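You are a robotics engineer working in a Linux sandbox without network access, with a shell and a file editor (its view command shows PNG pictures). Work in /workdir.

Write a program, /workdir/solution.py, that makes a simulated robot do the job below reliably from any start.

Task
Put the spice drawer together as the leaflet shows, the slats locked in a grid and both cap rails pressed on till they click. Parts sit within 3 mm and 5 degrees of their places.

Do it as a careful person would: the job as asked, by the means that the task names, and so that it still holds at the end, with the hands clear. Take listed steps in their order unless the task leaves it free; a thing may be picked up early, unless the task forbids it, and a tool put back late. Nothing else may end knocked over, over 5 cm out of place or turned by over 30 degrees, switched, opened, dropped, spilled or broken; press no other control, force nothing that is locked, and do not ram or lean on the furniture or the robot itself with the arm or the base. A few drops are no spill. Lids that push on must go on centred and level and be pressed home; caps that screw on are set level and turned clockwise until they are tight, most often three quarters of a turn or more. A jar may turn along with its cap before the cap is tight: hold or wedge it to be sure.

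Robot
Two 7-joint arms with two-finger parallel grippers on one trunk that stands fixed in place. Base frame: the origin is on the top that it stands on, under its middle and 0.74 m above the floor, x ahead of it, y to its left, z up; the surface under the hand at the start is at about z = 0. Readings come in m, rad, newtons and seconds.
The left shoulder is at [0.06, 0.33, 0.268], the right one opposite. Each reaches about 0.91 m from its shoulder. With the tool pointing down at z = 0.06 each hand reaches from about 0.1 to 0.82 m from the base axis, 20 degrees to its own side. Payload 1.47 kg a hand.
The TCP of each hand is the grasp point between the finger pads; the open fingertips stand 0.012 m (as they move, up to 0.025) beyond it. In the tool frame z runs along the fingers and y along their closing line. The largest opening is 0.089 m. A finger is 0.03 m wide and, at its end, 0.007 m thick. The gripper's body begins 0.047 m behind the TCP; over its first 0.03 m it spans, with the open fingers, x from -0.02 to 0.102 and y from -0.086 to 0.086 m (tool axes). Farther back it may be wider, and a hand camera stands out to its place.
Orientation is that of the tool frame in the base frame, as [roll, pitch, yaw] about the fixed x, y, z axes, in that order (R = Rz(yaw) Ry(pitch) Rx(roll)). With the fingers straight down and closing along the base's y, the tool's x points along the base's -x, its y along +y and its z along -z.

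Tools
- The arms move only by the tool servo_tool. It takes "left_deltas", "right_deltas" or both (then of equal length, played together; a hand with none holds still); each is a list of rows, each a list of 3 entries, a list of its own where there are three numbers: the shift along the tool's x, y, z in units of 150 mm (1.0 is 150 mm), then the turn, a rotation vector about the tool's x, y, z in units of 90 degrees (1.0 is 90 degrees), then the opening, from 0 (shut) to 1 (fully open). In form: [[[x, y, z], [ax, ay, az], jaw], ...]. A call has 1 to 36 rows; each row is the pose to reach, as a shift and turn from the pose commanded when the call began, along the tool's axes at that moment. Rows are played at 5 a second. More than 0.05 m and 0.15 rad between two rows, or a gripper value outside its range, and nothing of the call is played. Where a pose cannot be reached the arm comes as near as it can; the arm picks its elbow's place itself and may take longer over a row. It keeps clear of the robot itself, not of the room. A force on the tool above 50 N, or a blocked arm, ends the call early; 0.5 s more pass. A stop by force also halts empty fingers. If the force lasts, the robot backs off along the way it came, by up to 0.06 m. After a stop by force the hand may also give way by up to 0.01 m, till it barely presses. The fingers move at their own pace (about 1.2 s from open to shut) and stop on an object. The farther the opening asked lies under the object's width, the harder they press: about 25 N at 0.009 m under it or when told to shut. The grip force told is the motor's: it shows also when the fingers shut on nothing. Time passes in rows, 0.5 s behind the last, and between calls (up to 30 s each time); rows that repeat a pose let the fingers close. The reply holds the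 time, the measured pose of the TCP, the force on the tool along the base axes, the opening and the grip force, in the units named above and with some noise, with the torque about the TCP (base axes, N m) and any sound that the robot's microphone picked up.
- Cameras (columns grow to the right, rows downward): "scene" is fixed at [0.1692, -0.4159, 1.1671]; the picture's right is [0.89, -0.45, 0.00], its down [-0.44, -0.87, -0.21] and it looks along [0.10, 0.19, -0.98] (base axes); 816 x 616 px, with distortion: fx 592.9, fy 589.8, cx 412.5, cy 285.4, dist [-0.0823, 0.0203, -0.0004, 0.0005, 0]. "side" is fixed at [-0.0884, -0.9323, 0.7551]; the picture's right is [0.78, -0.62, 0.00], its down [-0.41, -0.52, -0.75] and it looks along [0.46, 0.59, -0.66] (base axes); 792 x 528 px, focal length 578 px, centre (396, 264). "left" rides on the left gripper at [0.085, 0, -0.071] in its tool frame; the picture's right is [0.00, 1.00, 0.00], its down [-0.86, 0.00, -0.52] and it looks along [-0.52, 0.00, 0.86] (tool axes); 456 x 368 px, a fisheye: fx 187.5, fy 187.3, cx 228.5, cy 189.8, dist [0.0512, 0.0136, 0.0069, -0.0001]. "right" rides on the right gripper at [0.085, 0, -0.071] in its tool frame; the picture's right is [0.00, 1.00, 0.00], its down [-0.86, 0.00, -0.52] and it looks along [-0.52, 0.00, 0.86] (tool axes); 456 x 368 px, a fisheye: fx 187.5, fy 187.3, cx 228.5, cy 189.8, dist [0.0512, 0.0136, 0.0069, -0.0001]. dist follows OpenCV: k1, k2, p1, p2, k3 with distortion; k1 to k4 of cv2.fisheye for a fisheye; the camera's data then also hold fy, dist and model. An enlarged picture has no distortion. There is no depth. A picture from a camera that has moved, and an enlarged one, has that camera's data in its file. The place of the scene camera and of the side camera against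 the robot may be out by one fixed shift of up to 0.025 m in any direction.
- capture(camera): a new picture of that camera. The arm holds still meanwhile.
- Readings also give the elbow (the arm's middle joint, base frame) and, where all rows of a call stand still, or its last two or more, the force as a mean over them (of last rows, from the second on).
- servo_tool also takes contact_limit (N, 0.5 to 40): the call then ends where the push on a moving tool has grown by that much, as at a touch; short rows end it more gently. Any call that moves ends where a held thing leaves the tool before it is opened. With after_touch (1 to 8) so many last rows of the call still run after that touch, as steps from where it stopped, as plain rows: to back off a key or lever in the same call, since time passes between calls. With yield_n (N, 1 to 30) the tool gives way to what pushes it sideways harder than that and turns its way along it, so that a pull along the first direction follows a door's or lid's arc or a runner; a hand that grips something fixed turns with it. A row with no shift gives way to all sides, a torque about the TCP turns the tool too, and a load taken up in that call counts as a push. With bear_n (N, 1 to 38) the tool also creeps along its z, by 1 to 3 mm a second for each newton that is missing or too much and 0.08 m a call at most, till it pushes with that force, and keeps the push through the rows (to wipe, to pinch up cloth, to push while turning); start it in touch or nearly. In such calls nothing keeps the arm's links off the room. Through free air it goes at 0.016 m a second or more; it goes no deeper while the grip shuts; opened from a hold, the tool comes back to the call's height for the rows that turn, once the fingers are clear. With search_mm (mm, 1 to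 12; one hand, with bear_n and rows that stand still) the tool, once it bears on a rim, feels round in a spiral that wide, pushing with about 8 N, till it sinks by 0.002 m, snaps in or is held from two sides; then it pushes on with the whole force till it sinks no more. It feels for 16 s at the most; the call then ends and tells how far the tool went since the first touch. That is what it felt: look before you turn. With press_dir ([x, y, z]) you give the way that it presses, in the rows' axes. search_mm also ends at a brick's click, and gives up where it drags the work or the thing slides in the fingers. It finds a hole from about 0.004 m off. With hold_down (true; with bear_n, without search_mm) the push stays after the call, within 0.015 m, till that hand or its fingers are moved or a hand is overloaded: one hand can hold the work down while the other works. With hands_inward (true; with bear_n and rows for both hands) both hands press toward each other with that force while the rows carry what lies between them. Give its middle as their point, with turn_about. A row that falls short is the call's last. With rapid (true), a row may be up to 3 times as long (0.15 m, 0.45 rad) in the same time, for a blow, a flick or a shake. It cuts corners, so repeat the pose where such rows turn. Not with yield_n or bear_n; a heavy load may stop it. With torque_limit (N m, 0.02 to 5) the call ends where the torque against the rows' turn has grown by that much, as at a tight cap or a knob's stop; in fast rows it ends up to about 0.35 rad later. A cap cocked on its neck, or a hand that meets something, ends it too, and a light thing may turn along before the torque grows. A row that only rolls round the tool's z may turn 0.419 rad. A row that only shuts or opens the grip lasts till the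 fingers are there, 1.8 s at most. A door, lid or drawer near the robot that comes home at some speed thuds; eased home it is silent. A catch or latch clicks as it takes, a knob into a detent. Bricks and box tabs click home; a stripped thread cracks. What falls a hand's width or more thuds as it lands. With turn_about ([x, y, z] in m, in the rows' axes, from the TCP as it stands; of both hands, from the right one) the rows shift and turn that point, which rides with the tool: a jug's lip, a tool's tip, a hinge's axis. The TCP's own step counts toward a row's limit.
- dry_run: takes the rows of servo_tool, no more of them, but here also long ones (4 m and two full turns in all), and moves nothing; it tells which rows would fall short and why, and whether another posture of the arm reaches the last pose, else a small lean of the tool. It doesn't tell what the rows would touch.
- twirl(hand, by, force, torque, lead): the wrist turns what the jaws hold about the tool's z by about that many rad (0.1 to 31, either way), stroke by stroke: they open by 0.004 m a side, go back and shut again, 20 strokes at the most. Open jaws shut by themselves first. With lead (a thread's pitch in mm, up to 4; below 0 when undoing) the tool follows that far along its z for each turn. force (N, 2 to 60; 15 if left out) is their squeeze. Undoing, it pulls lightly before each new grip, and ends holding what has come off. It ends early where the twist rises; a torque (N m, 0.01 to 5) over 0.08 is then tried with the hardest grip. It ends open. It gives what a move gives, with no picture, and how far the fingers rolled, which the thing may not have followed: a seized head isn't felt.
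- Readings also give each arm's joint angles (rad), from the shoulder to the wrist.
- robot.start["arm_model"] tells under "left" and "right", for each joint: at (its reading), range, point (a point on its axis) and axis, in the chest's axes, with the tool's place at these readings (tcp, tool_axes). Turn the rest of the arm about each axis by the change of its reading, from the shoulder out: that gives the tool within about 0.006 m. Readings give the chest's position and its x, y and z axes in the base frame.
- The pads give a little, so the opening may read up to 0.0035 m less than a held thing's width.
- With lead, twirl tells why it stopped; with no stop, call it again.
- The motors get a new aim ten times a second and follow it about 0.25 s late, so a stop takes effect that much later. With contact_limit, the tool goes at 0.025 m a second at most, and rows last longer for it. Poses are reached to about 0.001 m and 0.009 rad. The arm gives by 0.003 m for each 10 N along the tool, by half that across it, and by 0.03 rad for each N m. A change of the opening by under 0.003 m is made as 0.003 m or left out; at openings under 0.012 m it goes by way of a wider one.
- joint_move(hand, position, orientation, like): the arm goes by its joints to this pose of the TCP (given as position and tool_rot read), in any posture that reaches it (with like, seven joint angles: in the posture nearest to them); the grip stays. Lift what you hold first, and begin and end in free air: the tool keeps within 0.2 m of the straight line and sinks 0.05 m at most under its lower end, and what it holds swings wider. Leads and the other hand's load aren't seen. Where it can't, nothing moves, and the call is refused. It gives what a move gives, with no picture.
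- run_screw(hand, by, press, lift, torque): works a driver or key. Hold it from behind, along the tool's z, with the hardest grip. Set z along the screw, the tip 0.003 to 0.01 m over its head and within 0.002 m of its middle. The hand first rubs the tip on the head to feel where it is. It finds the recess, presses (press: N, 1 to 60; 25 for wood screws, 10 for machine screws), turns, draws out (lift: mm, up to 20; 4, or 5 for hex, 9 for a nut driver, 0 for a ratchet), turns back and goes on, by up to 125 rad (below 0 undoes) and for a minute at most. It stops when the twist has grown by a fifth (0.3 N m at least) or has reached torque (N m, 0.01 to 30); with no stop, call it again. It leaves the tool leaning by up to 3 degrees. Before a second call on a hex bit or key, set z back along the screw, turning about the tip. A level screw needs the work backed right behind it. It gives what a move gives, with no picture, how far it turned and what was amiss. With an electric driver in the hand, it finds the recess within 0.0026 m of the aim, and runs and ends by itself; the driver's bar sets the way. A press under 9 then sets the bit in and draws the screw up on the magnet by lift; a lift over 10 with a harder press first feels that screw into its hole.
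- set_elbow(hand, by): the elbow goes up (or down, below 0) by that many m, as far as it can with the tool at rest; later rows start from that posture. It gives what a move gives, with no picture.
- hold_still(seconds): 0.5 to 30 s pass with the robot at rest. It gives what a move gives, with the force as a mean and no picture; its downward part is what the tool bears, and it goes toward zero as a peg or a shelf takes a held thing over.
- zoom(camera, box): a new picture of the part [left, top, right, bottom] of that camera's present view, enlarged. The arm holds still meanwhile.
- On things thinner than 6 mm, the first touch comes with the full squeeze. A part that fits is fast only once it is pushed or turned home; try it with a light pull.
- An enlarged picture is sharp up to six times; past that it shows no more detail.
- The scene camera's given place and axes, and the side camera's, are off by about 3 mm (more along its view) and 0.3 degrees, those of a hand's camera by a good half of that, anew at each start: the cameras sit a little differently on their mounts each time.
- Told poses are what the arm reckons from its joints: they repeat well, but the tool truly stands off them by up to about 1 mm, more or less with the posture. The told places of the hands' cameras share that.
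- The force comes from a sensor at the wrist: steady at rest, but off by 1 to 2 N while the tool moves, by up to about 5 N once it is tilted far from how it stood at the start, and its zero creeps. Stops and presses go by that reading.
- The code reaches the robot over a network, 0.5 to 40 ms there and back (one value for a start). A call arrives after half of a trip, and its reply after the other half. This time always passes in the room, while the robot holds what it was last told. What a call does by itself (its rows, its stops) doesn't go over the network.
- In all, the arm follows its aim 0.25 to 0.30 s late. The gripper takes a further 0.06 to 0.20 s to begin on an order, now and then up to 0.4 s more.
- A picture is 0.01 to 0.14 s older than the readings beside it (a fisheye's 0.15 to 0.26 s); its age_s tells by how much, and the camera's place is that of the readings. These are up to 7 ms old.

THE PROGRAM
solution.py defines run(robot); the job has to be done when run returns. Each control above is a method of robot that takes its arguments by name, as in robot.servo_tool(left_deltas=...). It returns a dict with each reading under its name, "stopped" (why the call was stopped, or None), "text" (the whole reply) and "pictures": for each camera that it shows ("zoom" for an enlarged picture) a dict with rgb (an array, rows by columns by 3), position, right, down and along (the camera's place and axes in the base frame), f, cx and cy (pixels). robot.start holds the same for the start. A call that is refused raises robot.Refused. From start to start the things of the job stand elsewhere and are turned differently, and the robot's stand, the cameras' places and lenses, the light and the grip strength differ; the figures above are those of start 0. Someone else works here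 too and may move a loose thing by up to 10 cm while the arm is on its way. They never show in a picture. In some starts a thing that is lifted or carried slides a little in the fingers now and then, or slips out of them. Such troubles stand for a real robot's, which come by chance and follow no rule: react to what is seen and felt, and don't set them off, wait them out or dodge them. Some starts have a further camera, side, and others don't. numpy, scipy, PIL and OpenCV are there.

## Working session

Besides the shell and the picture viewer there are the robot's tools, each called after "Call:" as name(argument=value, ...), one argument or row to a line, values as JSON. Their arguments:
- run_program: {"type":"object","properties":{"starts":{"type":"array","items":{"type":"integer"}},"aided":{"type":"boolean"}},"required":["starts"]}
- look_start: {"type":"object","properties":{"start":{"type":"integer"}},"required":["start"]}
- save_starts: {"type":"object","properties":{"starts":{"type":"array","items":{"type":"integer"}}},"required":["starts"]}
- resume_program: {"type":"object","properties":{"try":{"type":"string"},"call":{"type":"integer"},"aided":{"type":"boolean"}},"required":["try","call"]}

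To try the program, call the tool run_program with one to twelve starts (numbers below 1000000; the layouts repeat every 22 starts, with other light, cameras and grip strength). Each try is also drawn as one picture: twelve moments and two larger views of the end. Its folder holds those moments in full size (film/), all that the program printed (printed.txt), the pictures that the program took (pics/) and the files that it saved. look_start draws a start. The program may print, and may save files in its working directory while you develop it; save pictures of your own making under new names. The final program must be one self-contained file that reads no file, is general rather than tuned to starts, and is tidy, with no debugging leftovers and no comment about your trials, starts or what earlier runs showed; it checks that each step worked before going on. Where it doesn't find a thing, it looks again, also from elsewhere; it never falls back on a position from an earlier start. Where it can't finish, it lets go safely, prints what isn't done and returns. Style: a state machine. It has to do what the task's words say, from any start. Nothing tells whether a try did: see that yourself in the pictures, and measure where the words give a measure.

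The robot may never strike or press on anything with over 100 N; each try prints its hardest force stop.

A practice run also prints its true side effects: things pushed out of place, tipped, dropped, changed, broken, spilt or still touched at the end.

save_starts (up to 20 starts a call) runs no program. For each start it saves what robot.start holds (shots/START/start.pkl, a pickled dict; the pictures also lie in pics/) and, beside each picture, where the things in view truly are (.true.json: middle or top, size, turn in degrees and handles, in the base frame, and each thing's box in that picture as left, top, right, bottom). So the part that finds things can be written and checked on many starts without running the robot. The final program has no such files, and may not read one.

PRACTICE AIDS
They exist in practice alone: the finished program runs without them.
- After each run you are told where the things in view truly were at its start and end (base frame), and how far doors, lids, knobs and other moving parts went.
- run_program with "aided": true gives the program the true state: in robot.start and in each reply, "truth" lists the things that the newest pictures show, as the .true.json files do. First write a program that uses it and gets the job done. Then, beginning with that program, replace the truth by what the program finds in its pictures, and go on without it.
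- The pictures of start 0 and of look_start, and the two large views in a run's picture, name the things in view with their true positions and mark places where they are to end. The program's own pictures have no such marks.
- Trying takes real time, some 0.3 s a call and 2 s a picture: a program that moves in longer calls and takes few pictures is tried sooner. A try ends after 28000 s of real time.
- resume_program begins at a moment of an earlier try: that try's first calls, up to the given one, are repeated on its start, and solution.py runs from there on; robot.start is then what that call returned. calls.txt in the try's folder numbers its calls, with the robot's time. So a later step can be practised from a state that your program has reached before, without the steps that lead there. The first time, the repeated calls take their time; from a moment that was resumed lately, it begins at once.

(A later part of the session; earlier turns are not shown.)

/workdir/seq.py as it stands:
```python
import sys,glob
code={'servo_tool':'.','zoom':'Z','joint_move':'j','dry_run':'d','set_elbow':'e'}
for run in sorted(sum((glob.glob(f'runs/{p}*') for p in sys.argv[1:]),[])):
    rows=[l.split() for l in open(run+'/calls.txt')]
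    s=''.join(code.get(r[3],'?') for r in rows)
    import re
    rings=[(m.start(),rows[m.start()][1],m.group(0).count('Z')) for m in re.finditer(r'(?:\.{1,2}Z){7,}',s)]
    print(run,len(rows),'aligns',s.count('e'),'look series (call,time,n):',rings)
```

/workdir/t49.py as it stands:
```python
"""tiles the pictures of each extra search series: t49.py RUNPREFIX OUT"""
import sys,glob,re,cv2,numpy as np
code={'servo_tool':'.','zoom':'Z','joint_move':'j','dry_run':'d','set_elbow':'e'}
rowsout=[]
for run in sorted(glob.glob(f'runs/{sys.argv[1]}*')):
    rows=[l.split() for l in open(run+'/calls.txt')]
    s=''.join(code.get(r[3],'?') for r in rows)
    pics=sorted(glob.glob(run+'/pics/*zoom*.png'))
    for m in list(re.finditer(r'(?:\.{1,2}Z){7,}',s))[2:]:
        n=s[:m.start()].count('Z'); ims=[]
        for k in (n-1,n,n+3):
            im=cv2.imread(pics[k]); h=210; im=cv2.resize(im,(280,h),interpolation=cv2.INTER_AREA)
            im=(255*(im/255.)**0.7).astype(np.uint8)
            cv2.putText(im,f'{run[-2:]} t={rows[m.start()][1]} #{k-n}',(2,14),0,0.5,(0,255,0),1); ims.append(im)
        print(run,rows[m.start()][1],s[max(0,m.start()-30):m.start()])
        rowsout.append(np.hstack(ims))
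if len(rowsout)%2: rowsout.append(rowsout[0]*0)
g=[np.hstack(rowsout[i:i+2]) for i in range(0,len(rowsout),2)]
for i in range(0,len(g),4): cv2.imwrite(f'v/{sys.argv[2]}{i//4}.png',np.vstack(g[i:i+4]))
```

```bash
cd /workdir && cmp solution.py final_055.py && cat src/a_geometry.py src/b_shapes.py src/f_grasps.py; python -m pyflakes solution.py 2>&1 | head; echo; sed -n 355,405p runs/056_start78/calls.txt | tr '\n' ';'
```

```text
"""Assembles the spice drawer: back, front, three short slats, two long slats, two cap rails.

Things are found by fitting their edge models to the hands' pictures. Lengths are in metres
unless a name or a docstring says mm; a pose is a 4 x 4 matrix in the base frame.
"""
import itertools
from collections import Counter
from contextlib import suppress
from enum import Enum, auto
from functools import cache, cached_property
from heapq import heappop, heappush
from typing import NamedTuple

import cv2
import numpy as np
from scipy.spatial.transform import Rotation

MM = 0.001
PI = np.pi


# ---------------------------------------------------------------- poses and boxes

def pose_of(position=(0, 0, 0), turn=(0, 0, 0)):
    """The pose at a position, turned by a rotation vector."""
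    pose = np.eye(4)
    pose[:3, :3] = Rotation.from_rotvec(turn).as_matrix()
    pose[:3, 3] = position
    return pose


def rolled(angle):
    return pose_of(turn=(angle, 0, 0))


def inverse(pose):
    return np.linalg.inv(pose)


def apply(pose, points):
    return np.asarray(points, float) @ pose[:3, :3].T + pose[:3, 3]


def transport(pose):
    """How a small shift and turn in a pose's own axes read in the axes that it is given in."""
    turn = pose[:3, :3]
    return np.block([[turn, np.cross(pose[:3, 3], turn.T).T], [np.zeros((3, 3)), turn]])


def step_between(a, b):
    """The shift and the turn, in a's axes, that take pose a to pose b."""
    return np.concatenate([(inverse(a) @ b)[:3, 3], turn_between(a, b)])


def raised(pose, height):
    return pose_of((0, 0, height)) @ pose


def turn_between(a, b):
    """The rotation vector, in a's axes, that turns pose a into pose b."""
    return Rotation.from_matrix(a[:3, :3].T @ b[:3, :3]).as_rotvec()


def angle_between(a, b):
    return np.linalg.norm(turn_between(a, b))


def distance(a, b):
    return np.linalg.norm(a[:3, 3] - b[:3, 3])


def blend(a, b, share):
    pose = a @ pose_of(turn=share * turn_between(a, b))
    pose[:3, 3] += share * (b[:3, 3] - a[:3, 3])
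    return pose


def heading(pose):
    return np.arctan2(pose[1, 0], pose[0, 0])


def cant(pose):
    """How far a pose is rolled, about its x, from lying squarely on one of its four sides."""
    return (np.arctan2(pose[2, 1], pose[2, 2]) + PI / 4) % (PI / 2) - PI / 4


def levelled(pose):
    return pose_of(pose[:3, 3], (0, 0, heading(pose)))


def unit(vectors):
    return vectors / np.maximum(np.linalg.norm(vectors, axis=-1, keepdims=True), 1e-12)


def box(x, y, z):
    """A box from its three ranges in mm."""
    return np.sort(np.array([x, y, z], float), axis=1).T * MM


class Solid:
    """Boxes placed in the base frame: their middles, axes (as columns) and half sizes."""

    def __init__(self, *placed):
        middles, axes, halves = [np.zeros((0, 3))], [np.zeros((0, 3, 3))], [np.zeros((0, 3))]
        for pose, boxes in placed:
            middles.append(apply(pose, boxes.mean(axis=1)))
            axes.append(np.broadcast_to(pose[:3, :3], (len(boxes), 3, 3)))
            halves.append((boxes[:, 1] - boxes[:, 0]) / 2)
        self.middles, self.axes, self.halves = map(np.concatenate, (middles, axes, halves))

    @property
    def farthest(self):
        """How far it reaches along the base's x."""
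        return (self.middles[:, 0] + (np.abs(self.axes[:, 0]) * self.halves).sum(axis=1)).max()

    def first_hit(self, origin, rays):
        """For each ray, the multiple of it at which it enters the solid, and that face's number."""
        towards = self.middles - origin
        clear = (towards ** 2).sum(axis=1) - (self.halves ** 2).sum(axis=1)
        cone = np.where(clear > 0, np.sqrt(abs(clear)), -np.inf)
        ray, hit = np.nonzero(unit(rays) @ towards.T > cone)
        way = (rays @ self.axes)[hit, ray].T + 1e-12
        centre = np.einsum("ni,nij->jn", towards, self.axes)[:, hit] / way
        span = self.halves.T[:, hit] / np.abs(way)
        enter, leave = (centre - span).max(axis=0), (centre + span).min(axis=0)
        order = np.nonzero((enter < leave) & (leave > 0))[0]
        order = order[np.argsort(-enter[order])]
        nearest, faces = np.full(len(rays), np.inf), np.full(len(rays), -1)
        nearest[ray[order]] = enter[order]
        faces[ray[order]] = 3 * hit[order] + (centre - span)[:, order].argmax(axis=0)
        return nearest, faces

    def gap(self, other):
        """The least gap to another solid by separating axes; below zero where they overlap."""
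        between = other.middles[None] - self.middles[:, None]
        reach = np.linalg.norm(self.halves, axis=1)[:, None] + np.linalg.norm(other.halves, axis=1)
        i, j = np.nonzero(np.linalg.norm(between, axis=2) < reach + 0.05)
        if len(i) == 0:
            return 0.05
        a, b = self.axes[i].transpose(0, 2, 1), other.axes[j].transpose(0, 2, 1)
        normals = np.concatenate([a, b, np.cross(a[:, :, None], b[:, None]).reshape(-1, 9, 3)], 1)
        usable = np.linalg.norm(normals, axis=2) > 1e-3
        normals = unit(normals)
        gaps = (np.abs(normals @ between[i, j, :, None])
                - np.abs(normals @ self.axes[i]) @ self.halves[i, :, None]
                - np.abs(normals @ other.axes[j]) @ other.halves[j, :, None])[..., 0]
        return min(0.05, np.where(usable, gaps, -np.inf).max(axis=1).min())


def solid_of(things, *more):
    return Solid(*[thing.placed for thing in things], *more)


class Shape:
    """A rigid shape made of boxes, with points along its edges.

    x runs along its length, z up from its foot. core is the box whose long edges anchor a
    search; bulk holds boxes that take room but show no useful edges. It is gripped by its core
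    or its other handles: from its top best lead mm from the middle, from other sides best aside
    mm from it, which leaves room for a second hand. roll is its lean when it stands.
    """

    def __init__(self, name, boxes, core, bulk=(), spacing=4, roll=0.0, lead=0, aside=70,
                 handles=()):
        self.name, self.core, self.roll = name, core, roll
        self.lead, self.aside, self.handles = lead * MM, aside * MM, [core, *handles]
        self.body, self.boxes = np.array(boxes), np.array([*boxes, *bulk])
        self.low, self.high = self.boxes[:, 0].min(axis=0), self.boxes[:, 1].max(axis=0)
        self.middle = (self.low + self.high) / 2
        self.sided = bool(abs(self.boxes[:, :, 1].sum()) > MM)
        self.corners = np.array([corner for low, high in self.boxes
                                 for corner in itertools.product(*zip(low, high))])
        found = [self._edge(low, high, axis, sides, spacing * MM)
                 for low, high in boxes for axis in range(3)
                 for sides in itertools.product((-1, 1), repeat=2)]
        self.points, self.tangents, self.outward, self.convex = map(np.concatenate, zip(*found))

    def levels(self, pose):
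        """The heights of its lowest and its highest point at a pose."""
        heights = apply(pose, self.corners)[:, 2]
        return heights.min(), heights.max()

    def _edge(self, low, high, axis, sides, spacing):
        """Points on one edge of a box, where the shape as a whole has a corner."""
        length = high[axis] - low[axis]
        count = max(2, round(length / spacing)) if length > 3.5 * MM else 0
        across = np.delete(np.eye(3), axis, axis=0)
        points = np.tile(np.where(np.array(sides) @ across > 0, high, low), (count, 1))
        points[:, axis] = low[axis] + length * (np.arange(count) + 0.5) / max(count, 1)
        quadrants = np.array([(1, 1), (1, -1), (-1, 1), (-1, -1)]) @ across
        probes = (points[:, None] + 0.2 * MM * quadrants)[:, :, None]
        filled = ((probes > self.boxes[:, 0]) & (probes < self.boxes[:, 1])).all(axis=3).any(axis=2)
        outward = np.sign(-(filled @ quadrants))
        keep = filled.sum(axis=1) % 2 == 1
        return (points[keep], np.tile(np.eye(3)[axis], (keep.sum(), 1)), outward[keep],
                filled.sum(axis=1)[keep] == 1)


class Thing:
    """A shape at a pose."""

    def __init__(self, shape, pose):
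        self.shape, self.pose = shape, pose

    @property
    def middle(self):
        return apply(self.pose, self.shape.middle)

    @property
    def placed(self):
        return self.pose, self.shape.boxes


class Obstacle(NamedTuple):
    """Boxes that take room and hide things, but that are not looked for."""
    pose: np.ndarray
    boxes: np.ndarray
    shape = None

    @property
    def placed(self):
        return self.pose, self.boxes


# ---------------------------------------------------------------- the kit and the gripper (mm)

PANEL_AT = 105.0
SHORT_AT = (-67.5, 0.0, 67.5)
LONG_AT = (33.5, -33.5)
WALL_AT = 138.0
FLOOR_TOP, PANEL_TOP, WALL_TOP, RAIL_FOOT, RACK_FOOT = 8.0, 78.0, 90.0, 79.0, 5.0
LEAD_IN = 1.3


def between_slots(ends, slots, widen=0.0):
    """The ranges that are left between two ends by slots, each given as (middle, width)."""
    cuts = [middle + side * (width / 2 + widen) for middle, width in slots for side in (-1, 1)]
    cuts = sorted(cuts + list(ends))
    return list(zip(cuts[::2], cuts[1::2]))


def slotted(half_length, slots, y, root, mouth):
    """A strip from height root to height mouth, cut by slots that widen at the mouth."""
    ends, neck = (-half_length, half_length), mouth - 3 * np.sign(mouth - root)
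    return ([box(x, y, (root, neck)) for x in between_slots(ends, slots)]
            + [box(x, y, (neck, mouth)) for x in between_slots(ends, slots, LEAD_IN)])


def frame_shape():
    grooves = [(side * PANEL_AT, 13) for side in (-1, 1)] + [(x, 7) for x in LONG_AT]
    boxes = [box((-120, 120), (-144, 144), (2, FLOOR_TOP))]
    mat_and_runners = [box((-135, 135), (-165, 165), (0, 2))]
    for side in (-1, 1):
        boxes += [box((-120, 120), (137 * side, 144 * side), (FLOOR_TOP, WALL_TOP))]
        boxes += slotted(120, grooves, (132 * side, 137 * side), FLOOR_TOP, WALL_TOP)
        mat_and_runners += [box((-112, 112), (144 * side, 150 * side), (25, 60))]
    return Shape("frame", boxes, box((-120, 120), (-144, 144), (2, WALL_TOP)), mat_and_runners, 7)


def rack_shape(low, high):
    """The two combs that hold a part upright, in the part's axes; low and high are its faces."""
    pieces = [((low - 21, high + 21), (-RACK_FOOT, 0)), ((low - 21, low - 0.5), (0, 18)),
              ((high + 0.5, high + 21), (0, 18))]
    boxes = [box((38 * side, 62 * side), y, z) for side in (-1, 1) for y, z in pieces]
    return Shape("rack", boxes, boxes[0])


SHORT_SLOTS = [(y, 7) for y in SHORT_AT]
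PANEL = [box((-136, 136), (-6, 2), (0, 70))] + slotted(136, SHORT_SLOTS, (2, 6), 0, 70)
FACE = box((-155, 155), (-34, -18), (0, 100))
FACING = ([box((-110, 110), (-18, -6), (0, 64)), box((-155, 155), (-32, -18), (0, 100))]
          + [box((-155, 155), (-34, -32), z) for z in ((0, 22), (78, 100))]
          + [box((125 * side, 155 * side), (-34, -32), (22, 78)) for side in (-1, 1)])
KNOB = box((-13, 13), (-50, -34), (37, 63))

FRAME = frame_shape()
BACK = Shape("back panel", PANEL, box((-136, 136), (-6, 6), (0, 70)))
FRONT = Shape("front", PANEL + FACING, FACE, [KNOB], aside=0,
              handles=[box((-136, 136), (-18, 6), (0, 70)), KNOB])
SHORT = Shape("short slat", [box((-101.5, 101.5), (-3, 3), (0, 27))]
              + slotted(101.5, [(x, 7) for x in LONG_AT], (-3, 3), 27, 54),
              box((-101.5, 101.5), (-3, 3), (0, 54)))
LONG = Shape("long slat", [box((-136, 136), (-3, 3), (27, 54))]
             + slotted(136, SHORT_SLOTS, (-3, 3), 27, 0), box((-136, 136), (-3, 3), (0, 54)),
             lead=35)
RAIL = Shape("cap rail", [box((-119, 119), (-9, 9), (11, 14))]
             + [box((-119, 119), (6.2 * side, 9 * side), (0, 11)) for side in (-1, 1)],
             box((-119, 119), (-9, 9), (0, 14)), lead=10)
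BAR = box((-80, 80), (-4, 4), (0, 21))
BATTEN = Shape("batten", [BAR], BAR)
RACKS = {BACK: rack_shape(-6, 6), FRONT: rack_shape(-34, 6), SHORT: rack_shape(-3, 3),
         LONG: rack_shape(-3, 3)}
SHEET = box((-210, 210), (-1, 1), (0, 297))
LEAFLET = Shape("leaflet", [SHEET], SHEET, [box((-208, 208), (3, 40), (30, 240))], 6, roll=-0.51)
TABLE = Obstacle(np.eye(4), np.array([box((-500, 1200), (-1200, 1200), (-100, 0))]))
FARTHEST = 0.72  # no hand or load goes farther ahead of the base
BEYOND = Obstacle(pose_of((FARTHEST, 0, 0)), np.array([box((0, 200), (-1200, 1200), (0, 1200))]))
PILLAR = np.array([box((-65, 65), (-65, 65), (0, 380))])
UPPER_ARM = np.array([box((-55, 55), (-125, 125), (200, 340)),
                      box((-200, 65), (-90, 90), (340, 680))])

FULL_OPENING = 0.089
CAMERA = np.array([[0, -0.855, -0.519, 0.085],
                   [1, 0, 0, 0],
                   [0, -0.519, 0.855, -0.071],
                   [0, 0, 0, 1]])


def tip_reach(opening):
    """How far the fingertips stand beyond the TCP at an opening."""
    return np.interp(opening / MM, (0, 27, 55, 72, 89), (25, 24, 20.5, 17, 11.5)) * MM


def finger_boxes(opening):
    half, tip = opening / MM / 2, tip_reach(opening) / MM
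    knuckle = 55 + 0.75 * half
    return np.array([piece for side in (-1, 1) for piece in (
        box((-15.5, 15.5), (side * half, side * (half + 7)), (tip - 9, tip)),
        box((-15.5, 15.5), (side * half, side * (half + 13)), (tip - 40, tip - 9)),
        box((-15, 15), (side * (half + 3), side * (half + 24)), (tip - 72, tip - 38)),
        box((-9, 9), (side * (half + 10), side * knuckle), (tip - 100, tip - 54)))])


PALM = np.array([box((-26, 26), (-53, 53), (-100, -47)), box((-38, 38), (-53, 53), (-190, -100))])
HOUSING = np.array([box((26, 111), (-17, 17), (-130, -66)), box((-65, -26), (-20, 20), (-125, -80)),
                    box((-60, 60), (-60, 60), (-300, -190))])


def hand_boxes(opening):
    return np.concatenate([finger_boxes(opening), PALM, HOUSING])


# ---------------------------------------------------------------- grasps

STAND_OFF = 0.06  # a hand's distance from a part while it takes a last look
SLANTS = 0.15 * np.arange(-4, 5)
BITES = np.array([26, 19, 14, 11.5, 8, 4.7]) * MM  # how far the fingertips reach over a part


class Grasp(NamedTuple):
    """The tool's pose in a part's axes, and the fingers' distance when they meet it and before.

    quarter counts right angles round the part's length from the grasp that comes from its top;
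    along is the distance from its middle. A part that is pinched at a slant swings into line as
    it is lifted: in_line is the grasp that it has then.
    """
    pose: np.ndarray
    width: float
    opening: float
    quarter: int
    along: float
    cost: float
    in_line: "Grasp | None" = None

    @property
    def lifted(self):
        return self.in_line or self

    def clears(self, pose, solid):
        """Whether the hand keeps off a solid, on its way in and shut, with the part at a pose."""
        tool, hand = pose @ self.pose, hand_boxes(self.opening)
        return (all(Solid((backed(tool, way), hand)).gap(solid) > 2 * MM
                    for way in np.linspace(2 * MM, STAND_OFF, 4))
                and Solid((tool, hand_boxes(self.width))).gap(solid) > 0.7 * MM)


def jaws_on(width, height, bite, slant, yaw):
    """The tool's pose, from the middle of a bar's top, and the width that its fingers take in
    when they reach by bite past both edges of that top."""
    drop = width * abs(np.sin(slant))
    skew = min(height, (bite + drop) / np.cos(slant)) * np.sin(slant)
    span = width * np.cos(slant) + abs(skew)
    return rolled(slant) @ hand_pose((0, -skew / 2, tip_reach(span) - bite - drop / 2), yaw), span


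@cache
def grasps_of(shape, quarter, slant=0.0):
    """The grasps of a shape from one side, or at a slant to it, the best first."""
    turn, solid, grasps = rolled(quarter * PI / 2), Solid((np.eye(4), shape.boxes)), []
    pitch, penalty = (0.01, 10 + 8 * abs(slant)) if slant else (0.005, 0)
    for handle in shape.handles:
        low, high = np.sort(apply(inverse(turn), handle), axis=0)
        _, width, height = high - low
        swings = slant and width < 2 * height
        if abs(slant) > 0.35 and not swings:
            continue
        count = (high[0] - 4 * MM) // pitch * (high[0] > 0.02)
        bites = [bite for bite in (BITES[2:] if slant else BITES) if bite < height + 0.008]
        places, bites = np.arange(-count, count + 1) * pitch, bites[:3 if slant else 5]
        for yaw, along, (shallow, bite) in itertools.product((0, PI), places, enumerate(bites)):
            top = turn @ pose_of((along, (low[1] + high[1]) / 2, high[2]))
            pose, span = jaws_on(width, height, bite, slant, yaw)
            if (span + 6 * MM > FULL_OPENING
                    or Solid((top @ pose, hand_boxes(span + 4 * MM))).gap(solid) < 1.5 * MM):
                continue
            off = (abs(abs(along) - shape.aside) / 2 if quarter
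                   else abs(along * np.cos(yaw) + shape.lead))
            cost = off / 0.02 + 0.6 * shallow + penalty
            straight = top @ jaws_on(width, height, bite, 0, yaw)[0]
            in_line = Grasp(straight, width, width + 0.012, quarter, along, 0) if swings else None
            grasps += [Grasp(top @ pose, span, min(span + spare * MM, FULL_OPENING), quarter, along,
                             cost + 0.5 * narrow, in_line)
                       for narrow, spare in enumerate((24, 12, 6))]
    return sorted(grasps, key=lambda grasp: grasp.cost)
python3.13: No module named pyflakes

355 709.2 s servo_tool;356 709.4 s dry_run;357 711.5 s servo_tool;358 711.6 s zoom;359 713.0 s servo_tool;360 715.7 s servo_tool;361 716.9 s servo_tool;362 718.0 s servo_tool;363 719.4 s servo_tool;364 720.6 s servo_tool;365 722.3 s servo_tool;366 723.5 s servo_tool;367 724.7 s servo_tool;368 726.4 s servo_tool;369 727.6 s servo_tool;370 728.8 s servo_tool;371 729.9 s servo_tool;372 732.5 s servo_tool;373 732.5 s zoom;374 735.9 s servo_tool;375 736.0 s zoom;376 739.4 s servo_tool;377 739.4 s zoom;378 742.8 s servo_tool;379 742.8 s zoom;380 746.2 s servo_tool;381 746.2 s zoom;382 749.6 s servo_tool;383 749.7 s zoom;384 753.1 s servo_tool;385 753.1 s zoom;386 760.1 s dry_run;387 769.0 s servo_tool;388 772.4 s servo_tool;389 772.4 s zoom;390 773.8 s servo_tool;391 776.3 s servo_tool;392 777.7 s servo_tool;393 778.9 s servo_tool;394 780.0 s servo_tool;395 781.8 s servo_tool;396 783.1 s servo_tool;397 784.3 s servo_tool;398 785.5 s servo_tool;399 787.2 s servo_tool;400 788.0 s servo_tool;401 789.2 s servo_tool;402 790.3 s servo_tool;403 792.7 s servo_tool;404 792.7 s zoom;405 796.1 s servo_tool;
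```

Call:
run_program(
  starts=[81,82,83,84,85,86,87,88,89,90,91,92],
)

```text
start 81: the program ran to its end; ended at 736 s after 409 calls; force stops 0; side effects: none; picture: runs/059_start81/film.png
truly, at the start (base frame, m): drawer back panel middle [0.33, 0.025, 0.04], turned -180.0 degrees; spice drawer front middle [0.33, -0.499, 0.055], turned 0.0 degrees; short divider slat middle [0.33, 0.078, 0.032], turned 0.0 degrees; short divider slat middle [0.33, 0.126, 0.032], turned 0.0 degrees; short divider slat middle [0.33, 0.174, 0.032], turned 0.0 degrees; long divider slat middle [0.33, -0.385, 0.032], turned 0.0 degrees; long divider slat middle [0.33, -0.433, 0.032], turned 0.0 degrees; cap rail middle [0.281, 0.296, 0.007], turned -101.0 degrees; cap rail middle [0.354, -0.646, 0.007], turned 116.0 degrees; drawer frame middle [0.315, -0.18, 0.046], turned -90.0 degrees; drawer leaflet middle [0.614, -0.166, 0.133], turned -89.0 degrees
truly, at the end (base frame, m): drawer back panel middle [0.42, -0.18, 0.043], turned 90.0 degrees; spice drawer front middle [0.189, -0.179, 0.058], turned -90.0 degrees; short divider slat middle [0.315, -0.247, 0.035], turned 0.0 degrees; short divider slat middle [0.315, -0.18, 0.035], turned 0.0 degrees; short divider slat middle [0.315, -0.113, 0.035], turned 0.0 degrees; long divider slat middle [0.349, -0.18, 0.035], turned 90.0 degrees; long divider slat middle [0.281, -0.179, 0.035], turned 90.0 degrees; cap rail middle [0.315, -0.042, 0.086], turned -90.0 degrees; cap rail middle [0.315, -0.318, 0.086], turned 90.0 degrees
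The drawer is assembled.

start 82: the program ran to its end; ended at 928 s after 494 calls; force stops 0; side effects: none; picture: runs/059_start82/film.png
truly, at the start (base frame, m): drawer back panel middle [0.328, 0.025, 0.04], turned 180.0 degrees; spice drawer front middle [0.33, -0.499, 0.055], turned 0.0 degrees; short divider slat middle [0.33, 0.078, 0.032], turned 0.0 degrees; short divider slat middle [0.33, 0.126, 0.032], turned 0.0 degrees; short divider slat middle [0.33, 0.174, 0.032], turned 0.0 degrees; long divider slat middle [0.33, -0.385, 0.032], turned 0.0 degrees; long divider slat middle [0.33, -0.433, 0.032], turned 0.0 degrees; cap rail middle [0.334, 0.249, 0.007], turned -93.0 degrees; cap rail middle [0.31, -0.557, 0.007], turned -89.0 degrees; drawer leaflet middle [0.608, -0.096, 0.133], turned -90.0 degrees; drawer frame middle [0.315, -0.18, 0.046], turned -90.0 degrees
truly, at the end (base frame, m): drawer back panel middle [0.42, -0.18, 0.043], turned 90.0 degrees; spice drawer front middle [0.189, -0.181, 0.058], turned -90.0 degrees; short divider slat middle [0.315, -0.247, 0.035], turned 0.0 degrees; short divider slat middle [0.315, -0.18, 0.035], turned 0.0 degrees; short divider slat middle [0.315, -0.113, 0.035], turned 0.0 degrees; long divider slat middle [0.349, -0.18, 0.035], turned 90.0 degrees; long divider slat middle [0.282, -0.18, 0.035], turned 90.0 degrees; cap rail middle [0.315, -0.042, 0.086], turned -90.0 degrees; cap rail middle [0.315, -0.318, 0.086], turned -90.0 degrees
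The drawer is assembled.

start 83: the program ran to its end; ended at 800 s after 442 calls; force stops 0; side effects: none; picture: runs/059_start83/film.png
truly, at the start (base frame, m): drawer back panel middle [0.33, 0.025, 0.04], turned 180.0 degrees; spice drawer front middle [0.33, -0.499, 0.055], turned 0.0 degrees; short divider slat middle [0.33, 0.078, 0.032], turned 0.0 degrees; short divider slat middle [0.33, 0.126, 0.032], turned 0.0 degrees; short divider slat middle [0.33, 0.174, 0.032], turned 0.0 degrees; long divider slat middle [0.33, -0.385, 0.032], turned 0.0 degrees; long divider slat middle [0.33, -0.433, 0.032], turned 0.0 degrees; cap rail middle [0.3, 0.297, 0.007], turned 107.0 degrees; cap rail middle [0.4, -0.645, 0.007], turned 85.0 degrees; drawer leaflet middle [0.601, -0.125, 0.133], turned -93.0 degrees; drawer frame middle [0.315, -0.18, 0.046], turned -90.0 degrees
truly, at the end (base frame, m): drawer back panel middle [0.419, -0.18, 0.043], turned 90.0 degrees; spice drawer front middle [0.189, -0.179, 0.058], turned -90.0 degrees; short divider slat middle [0.315, -0.247, 0.035], turned 0.0 degrees; short divider slat middle [0.315, -0.18, 0.035], turned 0.0 degrees; short divider slat middle [0.315, -0.113, 0.035], turned 0.0 degrees; long divider slat middle [0.348, -0.18, 0.035], turned 90.0 degrees; long divider slat middle [0.281, -0.179, 0.035], turned 90.0 degrees; cap rail middle [0.315, -0.042, 0.086], turned 90.0 degrees; cap rail middle [0.315, -0.318, 0.086], turned 90.0 degrees
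The drawer is assembled.

start 84: the program ran to its end; ended at 925 s after 495 calls; force stops 0; side effects: none; picture: runs/059_start84/film.png
truly, at the start (base frame, m): drawer back panel middle [0.33, 0.025, 0.04], turned -180.0 degrees; spice drawer front middle [0.33, -0.499, 0.055], turned 0.0 degrees; short divider slat middle [0.33, 0.078, 0.032], turned 0.0 degrees; short divider slat middle [0.33, 0.126, 0.032], turned 0.0 degrees; short divider slat middle [0.33, 0.174, 0.032], turned 0.0 degrees; long divider slat middle [0.33, -0.385, 0.032], turned 0.0 degrees; long divider slat middle [0.33, -0.433, 0.032], turned 0.0 degrees; cap rail middle [0.341, 0.326, 0.007], turned 97.0 degrees; cap rail middle [0.336, -0.685, 0.007], turned -114.0 degrees; drawer leaflet middle [0.593, -0.078, 0.133], turned -90.0 degrees; drawer frame middle [0.315, -0.18, 0.046], turned -90.0 degrees
truly, at the end (base frame, m): drawer back panel middle [0.419, -0.18, 0.043], turned 90.0 degrees; spice drawer front middle [0.188, -0.18, 0.058], turned -90.0 degrees; short divider slat middle [0.315, -0.247, 0.035], turned 0.0 degrees; short divider slat middle [0.315, -0.18, 0.035], turned 0.0 degrees; short divider slat middle [0.315, -0.113, 0.035], turned 0.0 degrees; long divider slat middle [0.348, -0.18, 0.035], turned 90.0 degrees; long divider slat middle [0.281, -0.18, 0.035], turned 90.0 degrees; cap rail middle [0.315, -0.042, 0.086], turned 90.0 degrees; cap rail middle [0.315, -0.318, 0.086], turned -90.0 degrees
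The drawer is assembled.

start 85: the program ran to its end; ended at 886 s after 474 calls; force stops 0; side effects: none; picture: runs/059_start85/film.png
truly, at the start (base frame, m): drawer back panel middle [0.33, 0.025, 0.04], turned -180.0 degrees; spice drawer front middle [0.33, -0.499, 0.055], turned 0.0 degrees; short divider slat middle [0.33, 0.078, 0.032], turned 0.0 degrees; short divider slat middle [0.33, 0.126, 0.032], turned 0.0 degrees; short divider slat middle [0.33, 0.174, 0.032], turned 0.0 degrees; long divider slat middle [0.33, -0.385, 0.032], turned 0.0 degrees; long divider slat middle [0.33, -0.433, 0.032], turned 0.0 degrees; cap rail middle [0.345, 0.309, 0.007], turned -128.0 degrees; cap rail middle [0.415, -0.616, 0.007], turned -58.0 degrees; drawer frame middle [0.315, -0.18, 0.046], turned -90.0 degrees; drawer leaflet middle [0.597, -0.149, 0.133], turned -85.0 degrees
truly, at the end (base frame, m): drawer back panel middle [0.419, -0.18, 0.043], turned 90.0 degrees; spice drawer front middle [0.188, -0.18, 0.058], turned -90.0 degrees; short divider slat middle [0.315, -0.247, 0.035], turned 0.0 degrees; short divider slat middle [0.315, -0.18, 0.035], turned 0.0 degrees; short divider slat middle [0.315, -0.113, 0.035], turned 0.0 degrees; long divider slat middle [0.349, -0.179, 0.035], turned 90.0 degrees; long divider slat middle [0.281, -0.18, 0.035], turned 90.0 degrees; cap rail middle [0.315, -0.042, 0.086], turned -90.0 degrees; cap rail middle [0.315, -0.318, 0.086], turned -90.0 degrees
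The drawer is assembled.

start 86: the program ran to its end; ended at 974 s after 516 calls; force stops 0; side effects: none; picture: runs/059_start86/film.png
truly, at the start (base frame, m): drawer back panel middle [0.33, 0.025, 0.04], turned 180.0 degrees; spice drawer front middle [0.33, -0.499, 0.055], turned 0.0 degrees; short divider slat middle [0.33, 0.078, 0.032], turned 0.0 degrees; short divider slat middle [0.33, 0.126, 0.032], turned 0.0 degrees; short divider slat middle [0.33, 0.174, 0.032], turned 0.0 degrees; long divider slat middle [0.33, -0.385, 0.032], turned 0.0 degrees; long divider slat middle [0.33, -0.433, 0.032], turned 0.0 degrees; cap rail middle [0.363, 0.276, 0.007], turned -82.0 degrees; cap rail middle [0.273, -0.646, 0.007], turned 81.0 degrees; drawer frame middle [0.315, -0.18, 0.046], turned -90.0 degrees; drawer leaflet middle [0.604, -0.161, 0.133], turned -87.0 degrees
truly, at the end (base frame, m): drawer back panel middle [0.418, -0.179, 0.043], turned 90.0 degrees; spice drawer front middle [0.188, -0.179, 0.058], turned -90.0 degrees; short divider slat middle [0.314, -0.247, 0.035], turned 0.0 degrees; short divider slat middle [0.314, -0.18, 0.035], turned 0.0 degrees; short divider slat middle [0.314, -0.113, 0.035], turned 0.0 degrees; long divider slat middle [0.348, -0.18, 0.035], turned 90.0 degrees; long divider slat middle [0.28, -0.18, 0.035], turned 90.0 degrees; cap rail middle [0.315, -0.041, 0.086], turned -90.0 degrees; cap rail middle [0.313, -0.317, 0.086], turned 90.0 degrees
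The drawer is assembled.

start 87: the program ran to its end; ended at 741 s after 411 calls; force stops 0; side effects: none; picture: runs/059_start87/film.png
truly, at the start (base frame, m): drawer back panel middle [0.33, 0.025, 0.04], turned -180.0 degrees; spice drawer front middle [0.33, -0.499, 0.055], turned 0.0 degrees; short divider slat middle [0.33, 0.078, 0.032], turned 0.0 degrees; short divider slat middle [0.33, 0.126, 0.032], turned 0.0 degrees; short divider slat middle [0.33, 0.174, 0.032], turned 0.0 degrees; long divider slat middle [0.33, -0.385, 0.032], turned 0.0 degrees; long divider slat middle [0.33, -0.433, 0.032], turned 0.0 degrees; cap rail middle [0.363, 0.26, 0.007], turned -105.0 degrees; cap rail middle [0.416, -0.572, 0.007], turned 85.0 degrees; drawer frame middle [0.315, -0.18, 0.046], turned -90.0 degrees; drawer leaflet middle [0.608, -0.187, 0.133], turned -87.0 degrees
truly, at the end (base frame, m): drawer back panel middle [0.419, -0.18, 0.043], turned 90.0 degrees; spice drawer front middle [0.188, -0.18, 0.058], turned -90.0 degrees; short divider slat middle [0.315, -0.247, 0.035], turned 0.0 degrees; short divider slat middle [0.315, -0.18, 0.035], turned 0.0 degrees; short divider slat middle [0.315, -0.113, 0.035], turned 0.0 degrees; long divider slat middle [0.348, -0.18, 0.035], turned 90.0 degrees; long divider slat middle [0.282, -0.179, 0.035], turned 90.0 degrees; cap rail middle [0.315, -0.042, 0.086], turned -90.0 degrees; cap rail middle [0.315, -0.318, 0.086], turned 90.0 degrees
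The drawer is assembled.

start 88: the program ran to its end; ended at 793 s after 442 calls; force stops 0; side effects: none; picture: runs/059_start88/film.png
truly, at the start (base frame, m): drawer back panel middle [0.33, 0.025, 0.04], turned 180.0 degrees; spice drawer front middle [0.33, -0.499, 0.055], turned 0.0 degrees; short divider slat middle [0.33, 0.078, 0.032], turned 0.0 degrees; short divider slat middle [0.33, 0.126, 0.032], turned 0.0 degrees; short divider slat middle [0.33, 0.174, 0.032], turned 0.0 degrees; long divider slat middle [0.33, -0.385, 0.032], turned 0.0 degrees; long divider slat middle [0.33, -0.433, 0.032], turned 0.0 degrees; cap rail middle [0.39, 0.282, 0.007], turned -108.0 degrees; cap rail middle [0.36, -0.682, 0.007], turned 91.0 degrees; drawer frame middle [0.315, -0.18, 0.046], turned -90.0 degrees; drawer leaflet middle [0.589, -0.135, 0.133], turned -93.0 degrees
truly, at the end (base frame, m): drawer back panel middle [0.419, -0.181, 0.043], turned 90.0 degrees; spice drawer front middle [0.189, -0.179, 0.058], turned -90.0 degrees; short divider slat middle [0.315, -0.247, 0.035], turned -1.0 degrees; short divider slat middle [0.315, -0.18, 0.035], turned -1.0 degrees; short divider slat middle [0.315, -0.113, 0.035], turned -1.0 degrees; long divider slat middle [0.349, -0.18, 0.035], turned 90.0 degrees; long divider slat middle [0.282, -0.179, 0.035], turned 90.0 degrees; cap rail middle [0.315, -0.042, 0.086], turned -90.0 degrees; cap rail middle [0.315, -0.318, 0.086], turned 90.0 degrees
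The drawer is assembled.

start 89: the program ran to its end; ended at 737 s after 409 calls; force stops 0; side effects: none; picture: runs/059_start89/film.png
truly, at the start (base frame, m): drawer back panel middle [0.33, 0.025, 0.04], turned -180.0 degrees; spice drawer front middle [0.33, -0.499, 0.055], turned 0.0 degrees; short divider slat middle [0.33, 0.078, 0.032], turned 0.0 degrees; short divider slat middle [0.33, 0.126, 0.032], turned 0.0 degrees; short divider slat middle [0.33, 0.174, 0.032], turned 0.0 degrees; long divider slat middle [0.33, -0.385, 0.032], turned 0.0 degrees; long divider slat middle [0.33, -0.433, 0.032], turned 0.0 degrees; cap rail middle [0.319, 0.259, 0.007], turned -79.0 degrees; cap rail middle [0.362, -0.668, 0.007], turned -79.0 degrees; drawer leaflet middle [0.579, -0.139, 0.133], turned -90.0 degrees; drawer frame middle [0.315, -0.18, 0.046], turned -90.0 degrees
truly, at the end (base frame, m): drawer back panel middle [0.42, -0.179, 0.043], turned 90.0 degrees; spice drawer front middle [0.189, -0.18, 0.058], turned -90.0 degrees; short divider slat middle [0.315, -0.247, 0.035], turned 0.0 degrees; short divider slat middle [0.315, -0.18, 0.035], turned 0.0 degrees; short divider slat middle [0.315, -0.113, 0.035], turned 0.0 degrees; long divider slat middle [0.349, -0.179, 0.035], turned 90.0 degrees; long divider slat middle [0.282, -0.18, 0.035], turned 90.0 degrees; cap rail middle [0.315, -0.042, 0.086], turned -90.0 degrees; cap rail middle [0.315, -0.318, 0.086], turned -90.0 degrees
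The drawer is assembled.

start 90: the program ran to its end; ended at 793 s after 439 calls; force stops 0; side effects: none; picture: runs/059_start90/film.png
truly, at the start (base frame, m): drawer back panel middle [0.33, 0.025, 0.04], turned 180.0 degrees; spice drawer front middle [0.33, -0.499, 0.055], turned 0.0 degrees; short divider slat middle [0.33, 0.078, 0.032], turned 0.0 degrees; short divider slat middle [0.33, 0.126, 0.032], turned 0.0 degrees; short divider slat middle [0.33, 0.174, 0.032], turned 0.0 degrees; long divider slat middle [0.33, -0.385, 0.032], turned 0.0 degrees; long divider slat middle [0.33, -0.433, 0.032], turned 0.0 degrees; cap rail middle [0.262, 0.3, 0.007], turned -105.0 degrees; cap rail middle [0.255, -0.632, 0.007], turned -112.0 degrees; drawer leaflet middle [0.585, -0.238, 0.133], turned -91.0 degrees; drawer frame middle [0.315, -0.18, 0.046], turned -90.0 degrees
truly, at the end (base frame, m): drawer back panel middle [0.419, -0.18, 0.043], turned 90.0 degrees; spice drawer front middle [0.188, -0.18, 0.058], turned -90.0 degrees; short divider slat middle [0.315, -0.247, 0.035], turned 0.0 degrees; short divider slat middle [0.315, -0.18, 0.035], turned 0.0 degrees; short divider slat middle [0.315, -0.113, 0.035], turned 0.0 degrees; long divider slat middle [0.348, -0.181, 0.035], turned 90.0 degrees; long divider slat middle [0.282, -0.179, 0.035], turned 90.0 degrees; cap rail middle [0.315, -0.042, 0.086], turned -90.0 degrees; cap rail middle [0.315, -0.318, 0.086], turned -90.0 degrees
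The drawer is assembled.

start 91: the program ran to its end; ended at 809 s after 440 calls; force stops 0; side effects: none; picture: runs/059_start91/film.png
truly, at the start (base frame, m): drawer back panel middle [0.33, 0.025, 0.04], turned -180.0 degrees; spice drawer front middle [0.404, -0.672, 0.05], turned 0.0 degrees; short divider slat middle [0.33, 0.078, 0.032], turned 0.0 degrees; short divider slat middle [0.33, 0.126, 0.032], turned 0.0 degrees; short divider slat middle [0.33, 0.174, 0.032], turned 0.0 degrees; long divider slat middle [0.33, -0.385, 0.032], turned 0.0 degrees; long divider slat middle [0.33, -0.433, 0.032], turned 0.0 degrees; cap rail middle [0.232, 0.268, 0.007], turned -88.0 degrees; cap rail middle [0.437, -0.561, 0.007], turned -94.0 degrees; drawer leaflet middle [0.608, -0.163, 0.133], turned -89.0 degrees; drawer frame middle [0.315, -0.18, 0.046], turned -90.0 degrees
truly, at the end (base frame, m): drawer back panel middle [0.419, -0.18, 0.043], turned 90.0 degrees; spice drawer front middle [0.189, -0.179, 0.058], turned -90.0 degrees; short divider slat middle [0.315, -0.247, 0.035], turned 0.0 degrees; short divider slat middle [0.315, -0.18, 0.035], turned 0.0 degrees; short divider slat middle [0.315, -0.113, 0.035], turned 0.0 degrees; long divider slat middle [0.349, -0.18, 0.035], turned 90.0 degrees; long divider slat middle [0.281, -0.18, 0.035], turned 90.0 degrees; cap rail middle [0.315, -0.042, 0.086], turned -90.0 degrees; cap rail middle [0.315, -0.318, 0.086], turned -90.0 degrees
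The drawer is assembled.

start 92: the program ran to its end; ended at 782 s after 438 calls; force stops 0; side effects: none; picture: runs/059_start92/film.png
truly, at the start (base frame, m): drawer back panel middle [0.33, 0.025, 0.04], turned 180.0 degrees; spice drawer front middle [0.33, -0.499, 0.055], turned 0.0 degrees; short divider slat middle [0.33, 0.078, 0.032], turned 0.0 degrees; short divider slat middle [0.33, 0.126, 0.032], turned 0.0 degrees; short divider slat middle [0.33, 0.174, 0.032], turned 0.0 degrees; long divider slat middle [0.33, -0.385, 0.032], turned 0.0 degrees; long divider slat middle [0.33, -0.433, 0.032], turned 0.0 degrees; cap rail middle [0.291, 0.315, 0.007], turned 123.0 degrees; cap rail middle [0.414, -0.619, 0.007], turned 93.0 degrees; drawer leaflet middle [0.59, -0.154, 0.133], turned -93.0 degrees; drawer frame middle [0.315, -0.18, 0.046], turned -90.0 degrees
truly, at the end (base frame, m): drawer back panel middle [0.419, -0.18, 0.043], turned 90.0 degrees; spice drawer front middle [0.189, -0.181, 0.058], turned -90.0 degrees; short divider slat middle [0.315, -0.247, 0.035], turned 0.0 degrees; short divider slat middle [0.315, -0.18, 0.035], turned 0.0 degrees; short divider slat middle [0.315, -0.113, 0.035], turned 0.0 degrees; long divider slat middle [0.349, -0.18, 0.035], turned 90.0 degrees; long divider slat middle [0.282, -0.18, 0.035], turned 90.0 degrees; cap rail middle [0.315, -0.042, 0.086], turned 90.0 degrees; cap rail middle [0.315, -0.318, 0.086], turned 90.0 degrees
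The drawer is assembled.
```

```bash
cd /workdir && cmp solution.py final_055.py && echo same && python seq.py 059_ | cut -c1-220; python t49.py 059_ s59_; ls v/s59_*
```

```text
same
runs/059_start81 409 aligns 9 look series (call,time,n): [(4, '20.9', 7), (21, '53.9', 11)]
runs/059_start82 494 aligns 9 look series (call,time,n): [(4, '20.7', 7), (21, '53.0', 11), (57, '169.0', 7), (74, '201.8', 7), (90, '241.4', 7), (107, '274.5', 7)]
runs/059_start83 442 aligns 10 look series (call,time,n): [(4, '20.8', 7), (21, '53.5', 11), (288, '538.4', 7)]
runs/059_start84 495 aligns 10 look series (call,time,n): [(4, '20.3', 7), (21, '53.1', 11), (301, '556.8', 7), (330, '617.4', 7)]
runs/059_start85 474 aligns 9 look series (call,time,n): [(4, '21.5', 7), (21, '54.9', 11), (334, '625.9', 7), (365, '691.3', 7)]
runs/059_start86 516 aligns 10 look series (call,time,n): [(4, '21.1', 7), (21, '54.0', 11), (72, '196.3', 7), (110, '289.1', 7)]
runs/059_start87 411 aligns 9 look series (call,time,n): [(4, '21.0', 7), (21, '53.9', 11)]
runs/059_start88 442 aligns 9 look series (call,time,n): [(4, '21.1', 7), (21, '53.7', 11), (334, '605.2', 7)]
runs/059_start89 409 aligns 9 look series (call,time,n): [(4, '21.4', 7), (21, '54.3', 11)]
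runs/059_start90 439 aligns 9 look series (call,time,n): [(4, '20.7', 7), (21, '53.4', 11), (331, '603.3', 7)]
runs/059_start91 440 aligns 9 look series (call,time,n): [(4, '21.0', 7), (21, '54.1', 11), (375, '683.4', 7)]
runs/059_start92 438 aligns 9 look series (call,time,n): [(4, '20.7', 7), (21, '53.1', 11), (331, '595.5', 7)]
runs/059_start82 169.0 .Z.Z.Z.Z.Z.Z.Z.Z.j..Z.Z.Z.Z..j
runs/059_start82 201.8 j..Z.Z.Z.Z..j.Z.Z.Z.Z.Z.Z.Z..j
runs/059_start82 241.4 Z.Z.Z.Z.Z.Z..j.Z.Z.Z.Z.Z.Z.Z.j
runs/059_start82 274.5 Z.Z.Z.Z.Z.Z.j.Z.Z.Z.Z.Z.Z.Z..j
runs/059_start83 538.4 ..................Z.Zjd.Z.....
runs/059_start84 556.8 ...........Z.Zjd.Z............
runs/059_start84 617.4 ...Z.Z.Z.Z.Z.Z.Zd.Z...........
runs/059_start85 625.9 ..........Z.Zjd.Z.....Z.......
runs/059_start85 691.3 .Z.Z.Z.Z.Z.Z.Zd..Z............
runs/059_start86 196.3 Z.j..Z.Z.Z.Zd.Z..............j
runs/059_start86 289.1 .Z.Z.Zd..Z............d.Z.....
runs/059_start88 605.2 ..........Z.Zjd.Z.....Z.......
runs/059_start90 603.3 ...........Z.Zjd.Z.....Z......
runs/059_start91 683.4 .........Z.Zj.jd.Z............
runs/059_start92 595.5 ..........Z.Zjd.Z.....Z.......
v/s59_0.png
v/s59_1.png
```

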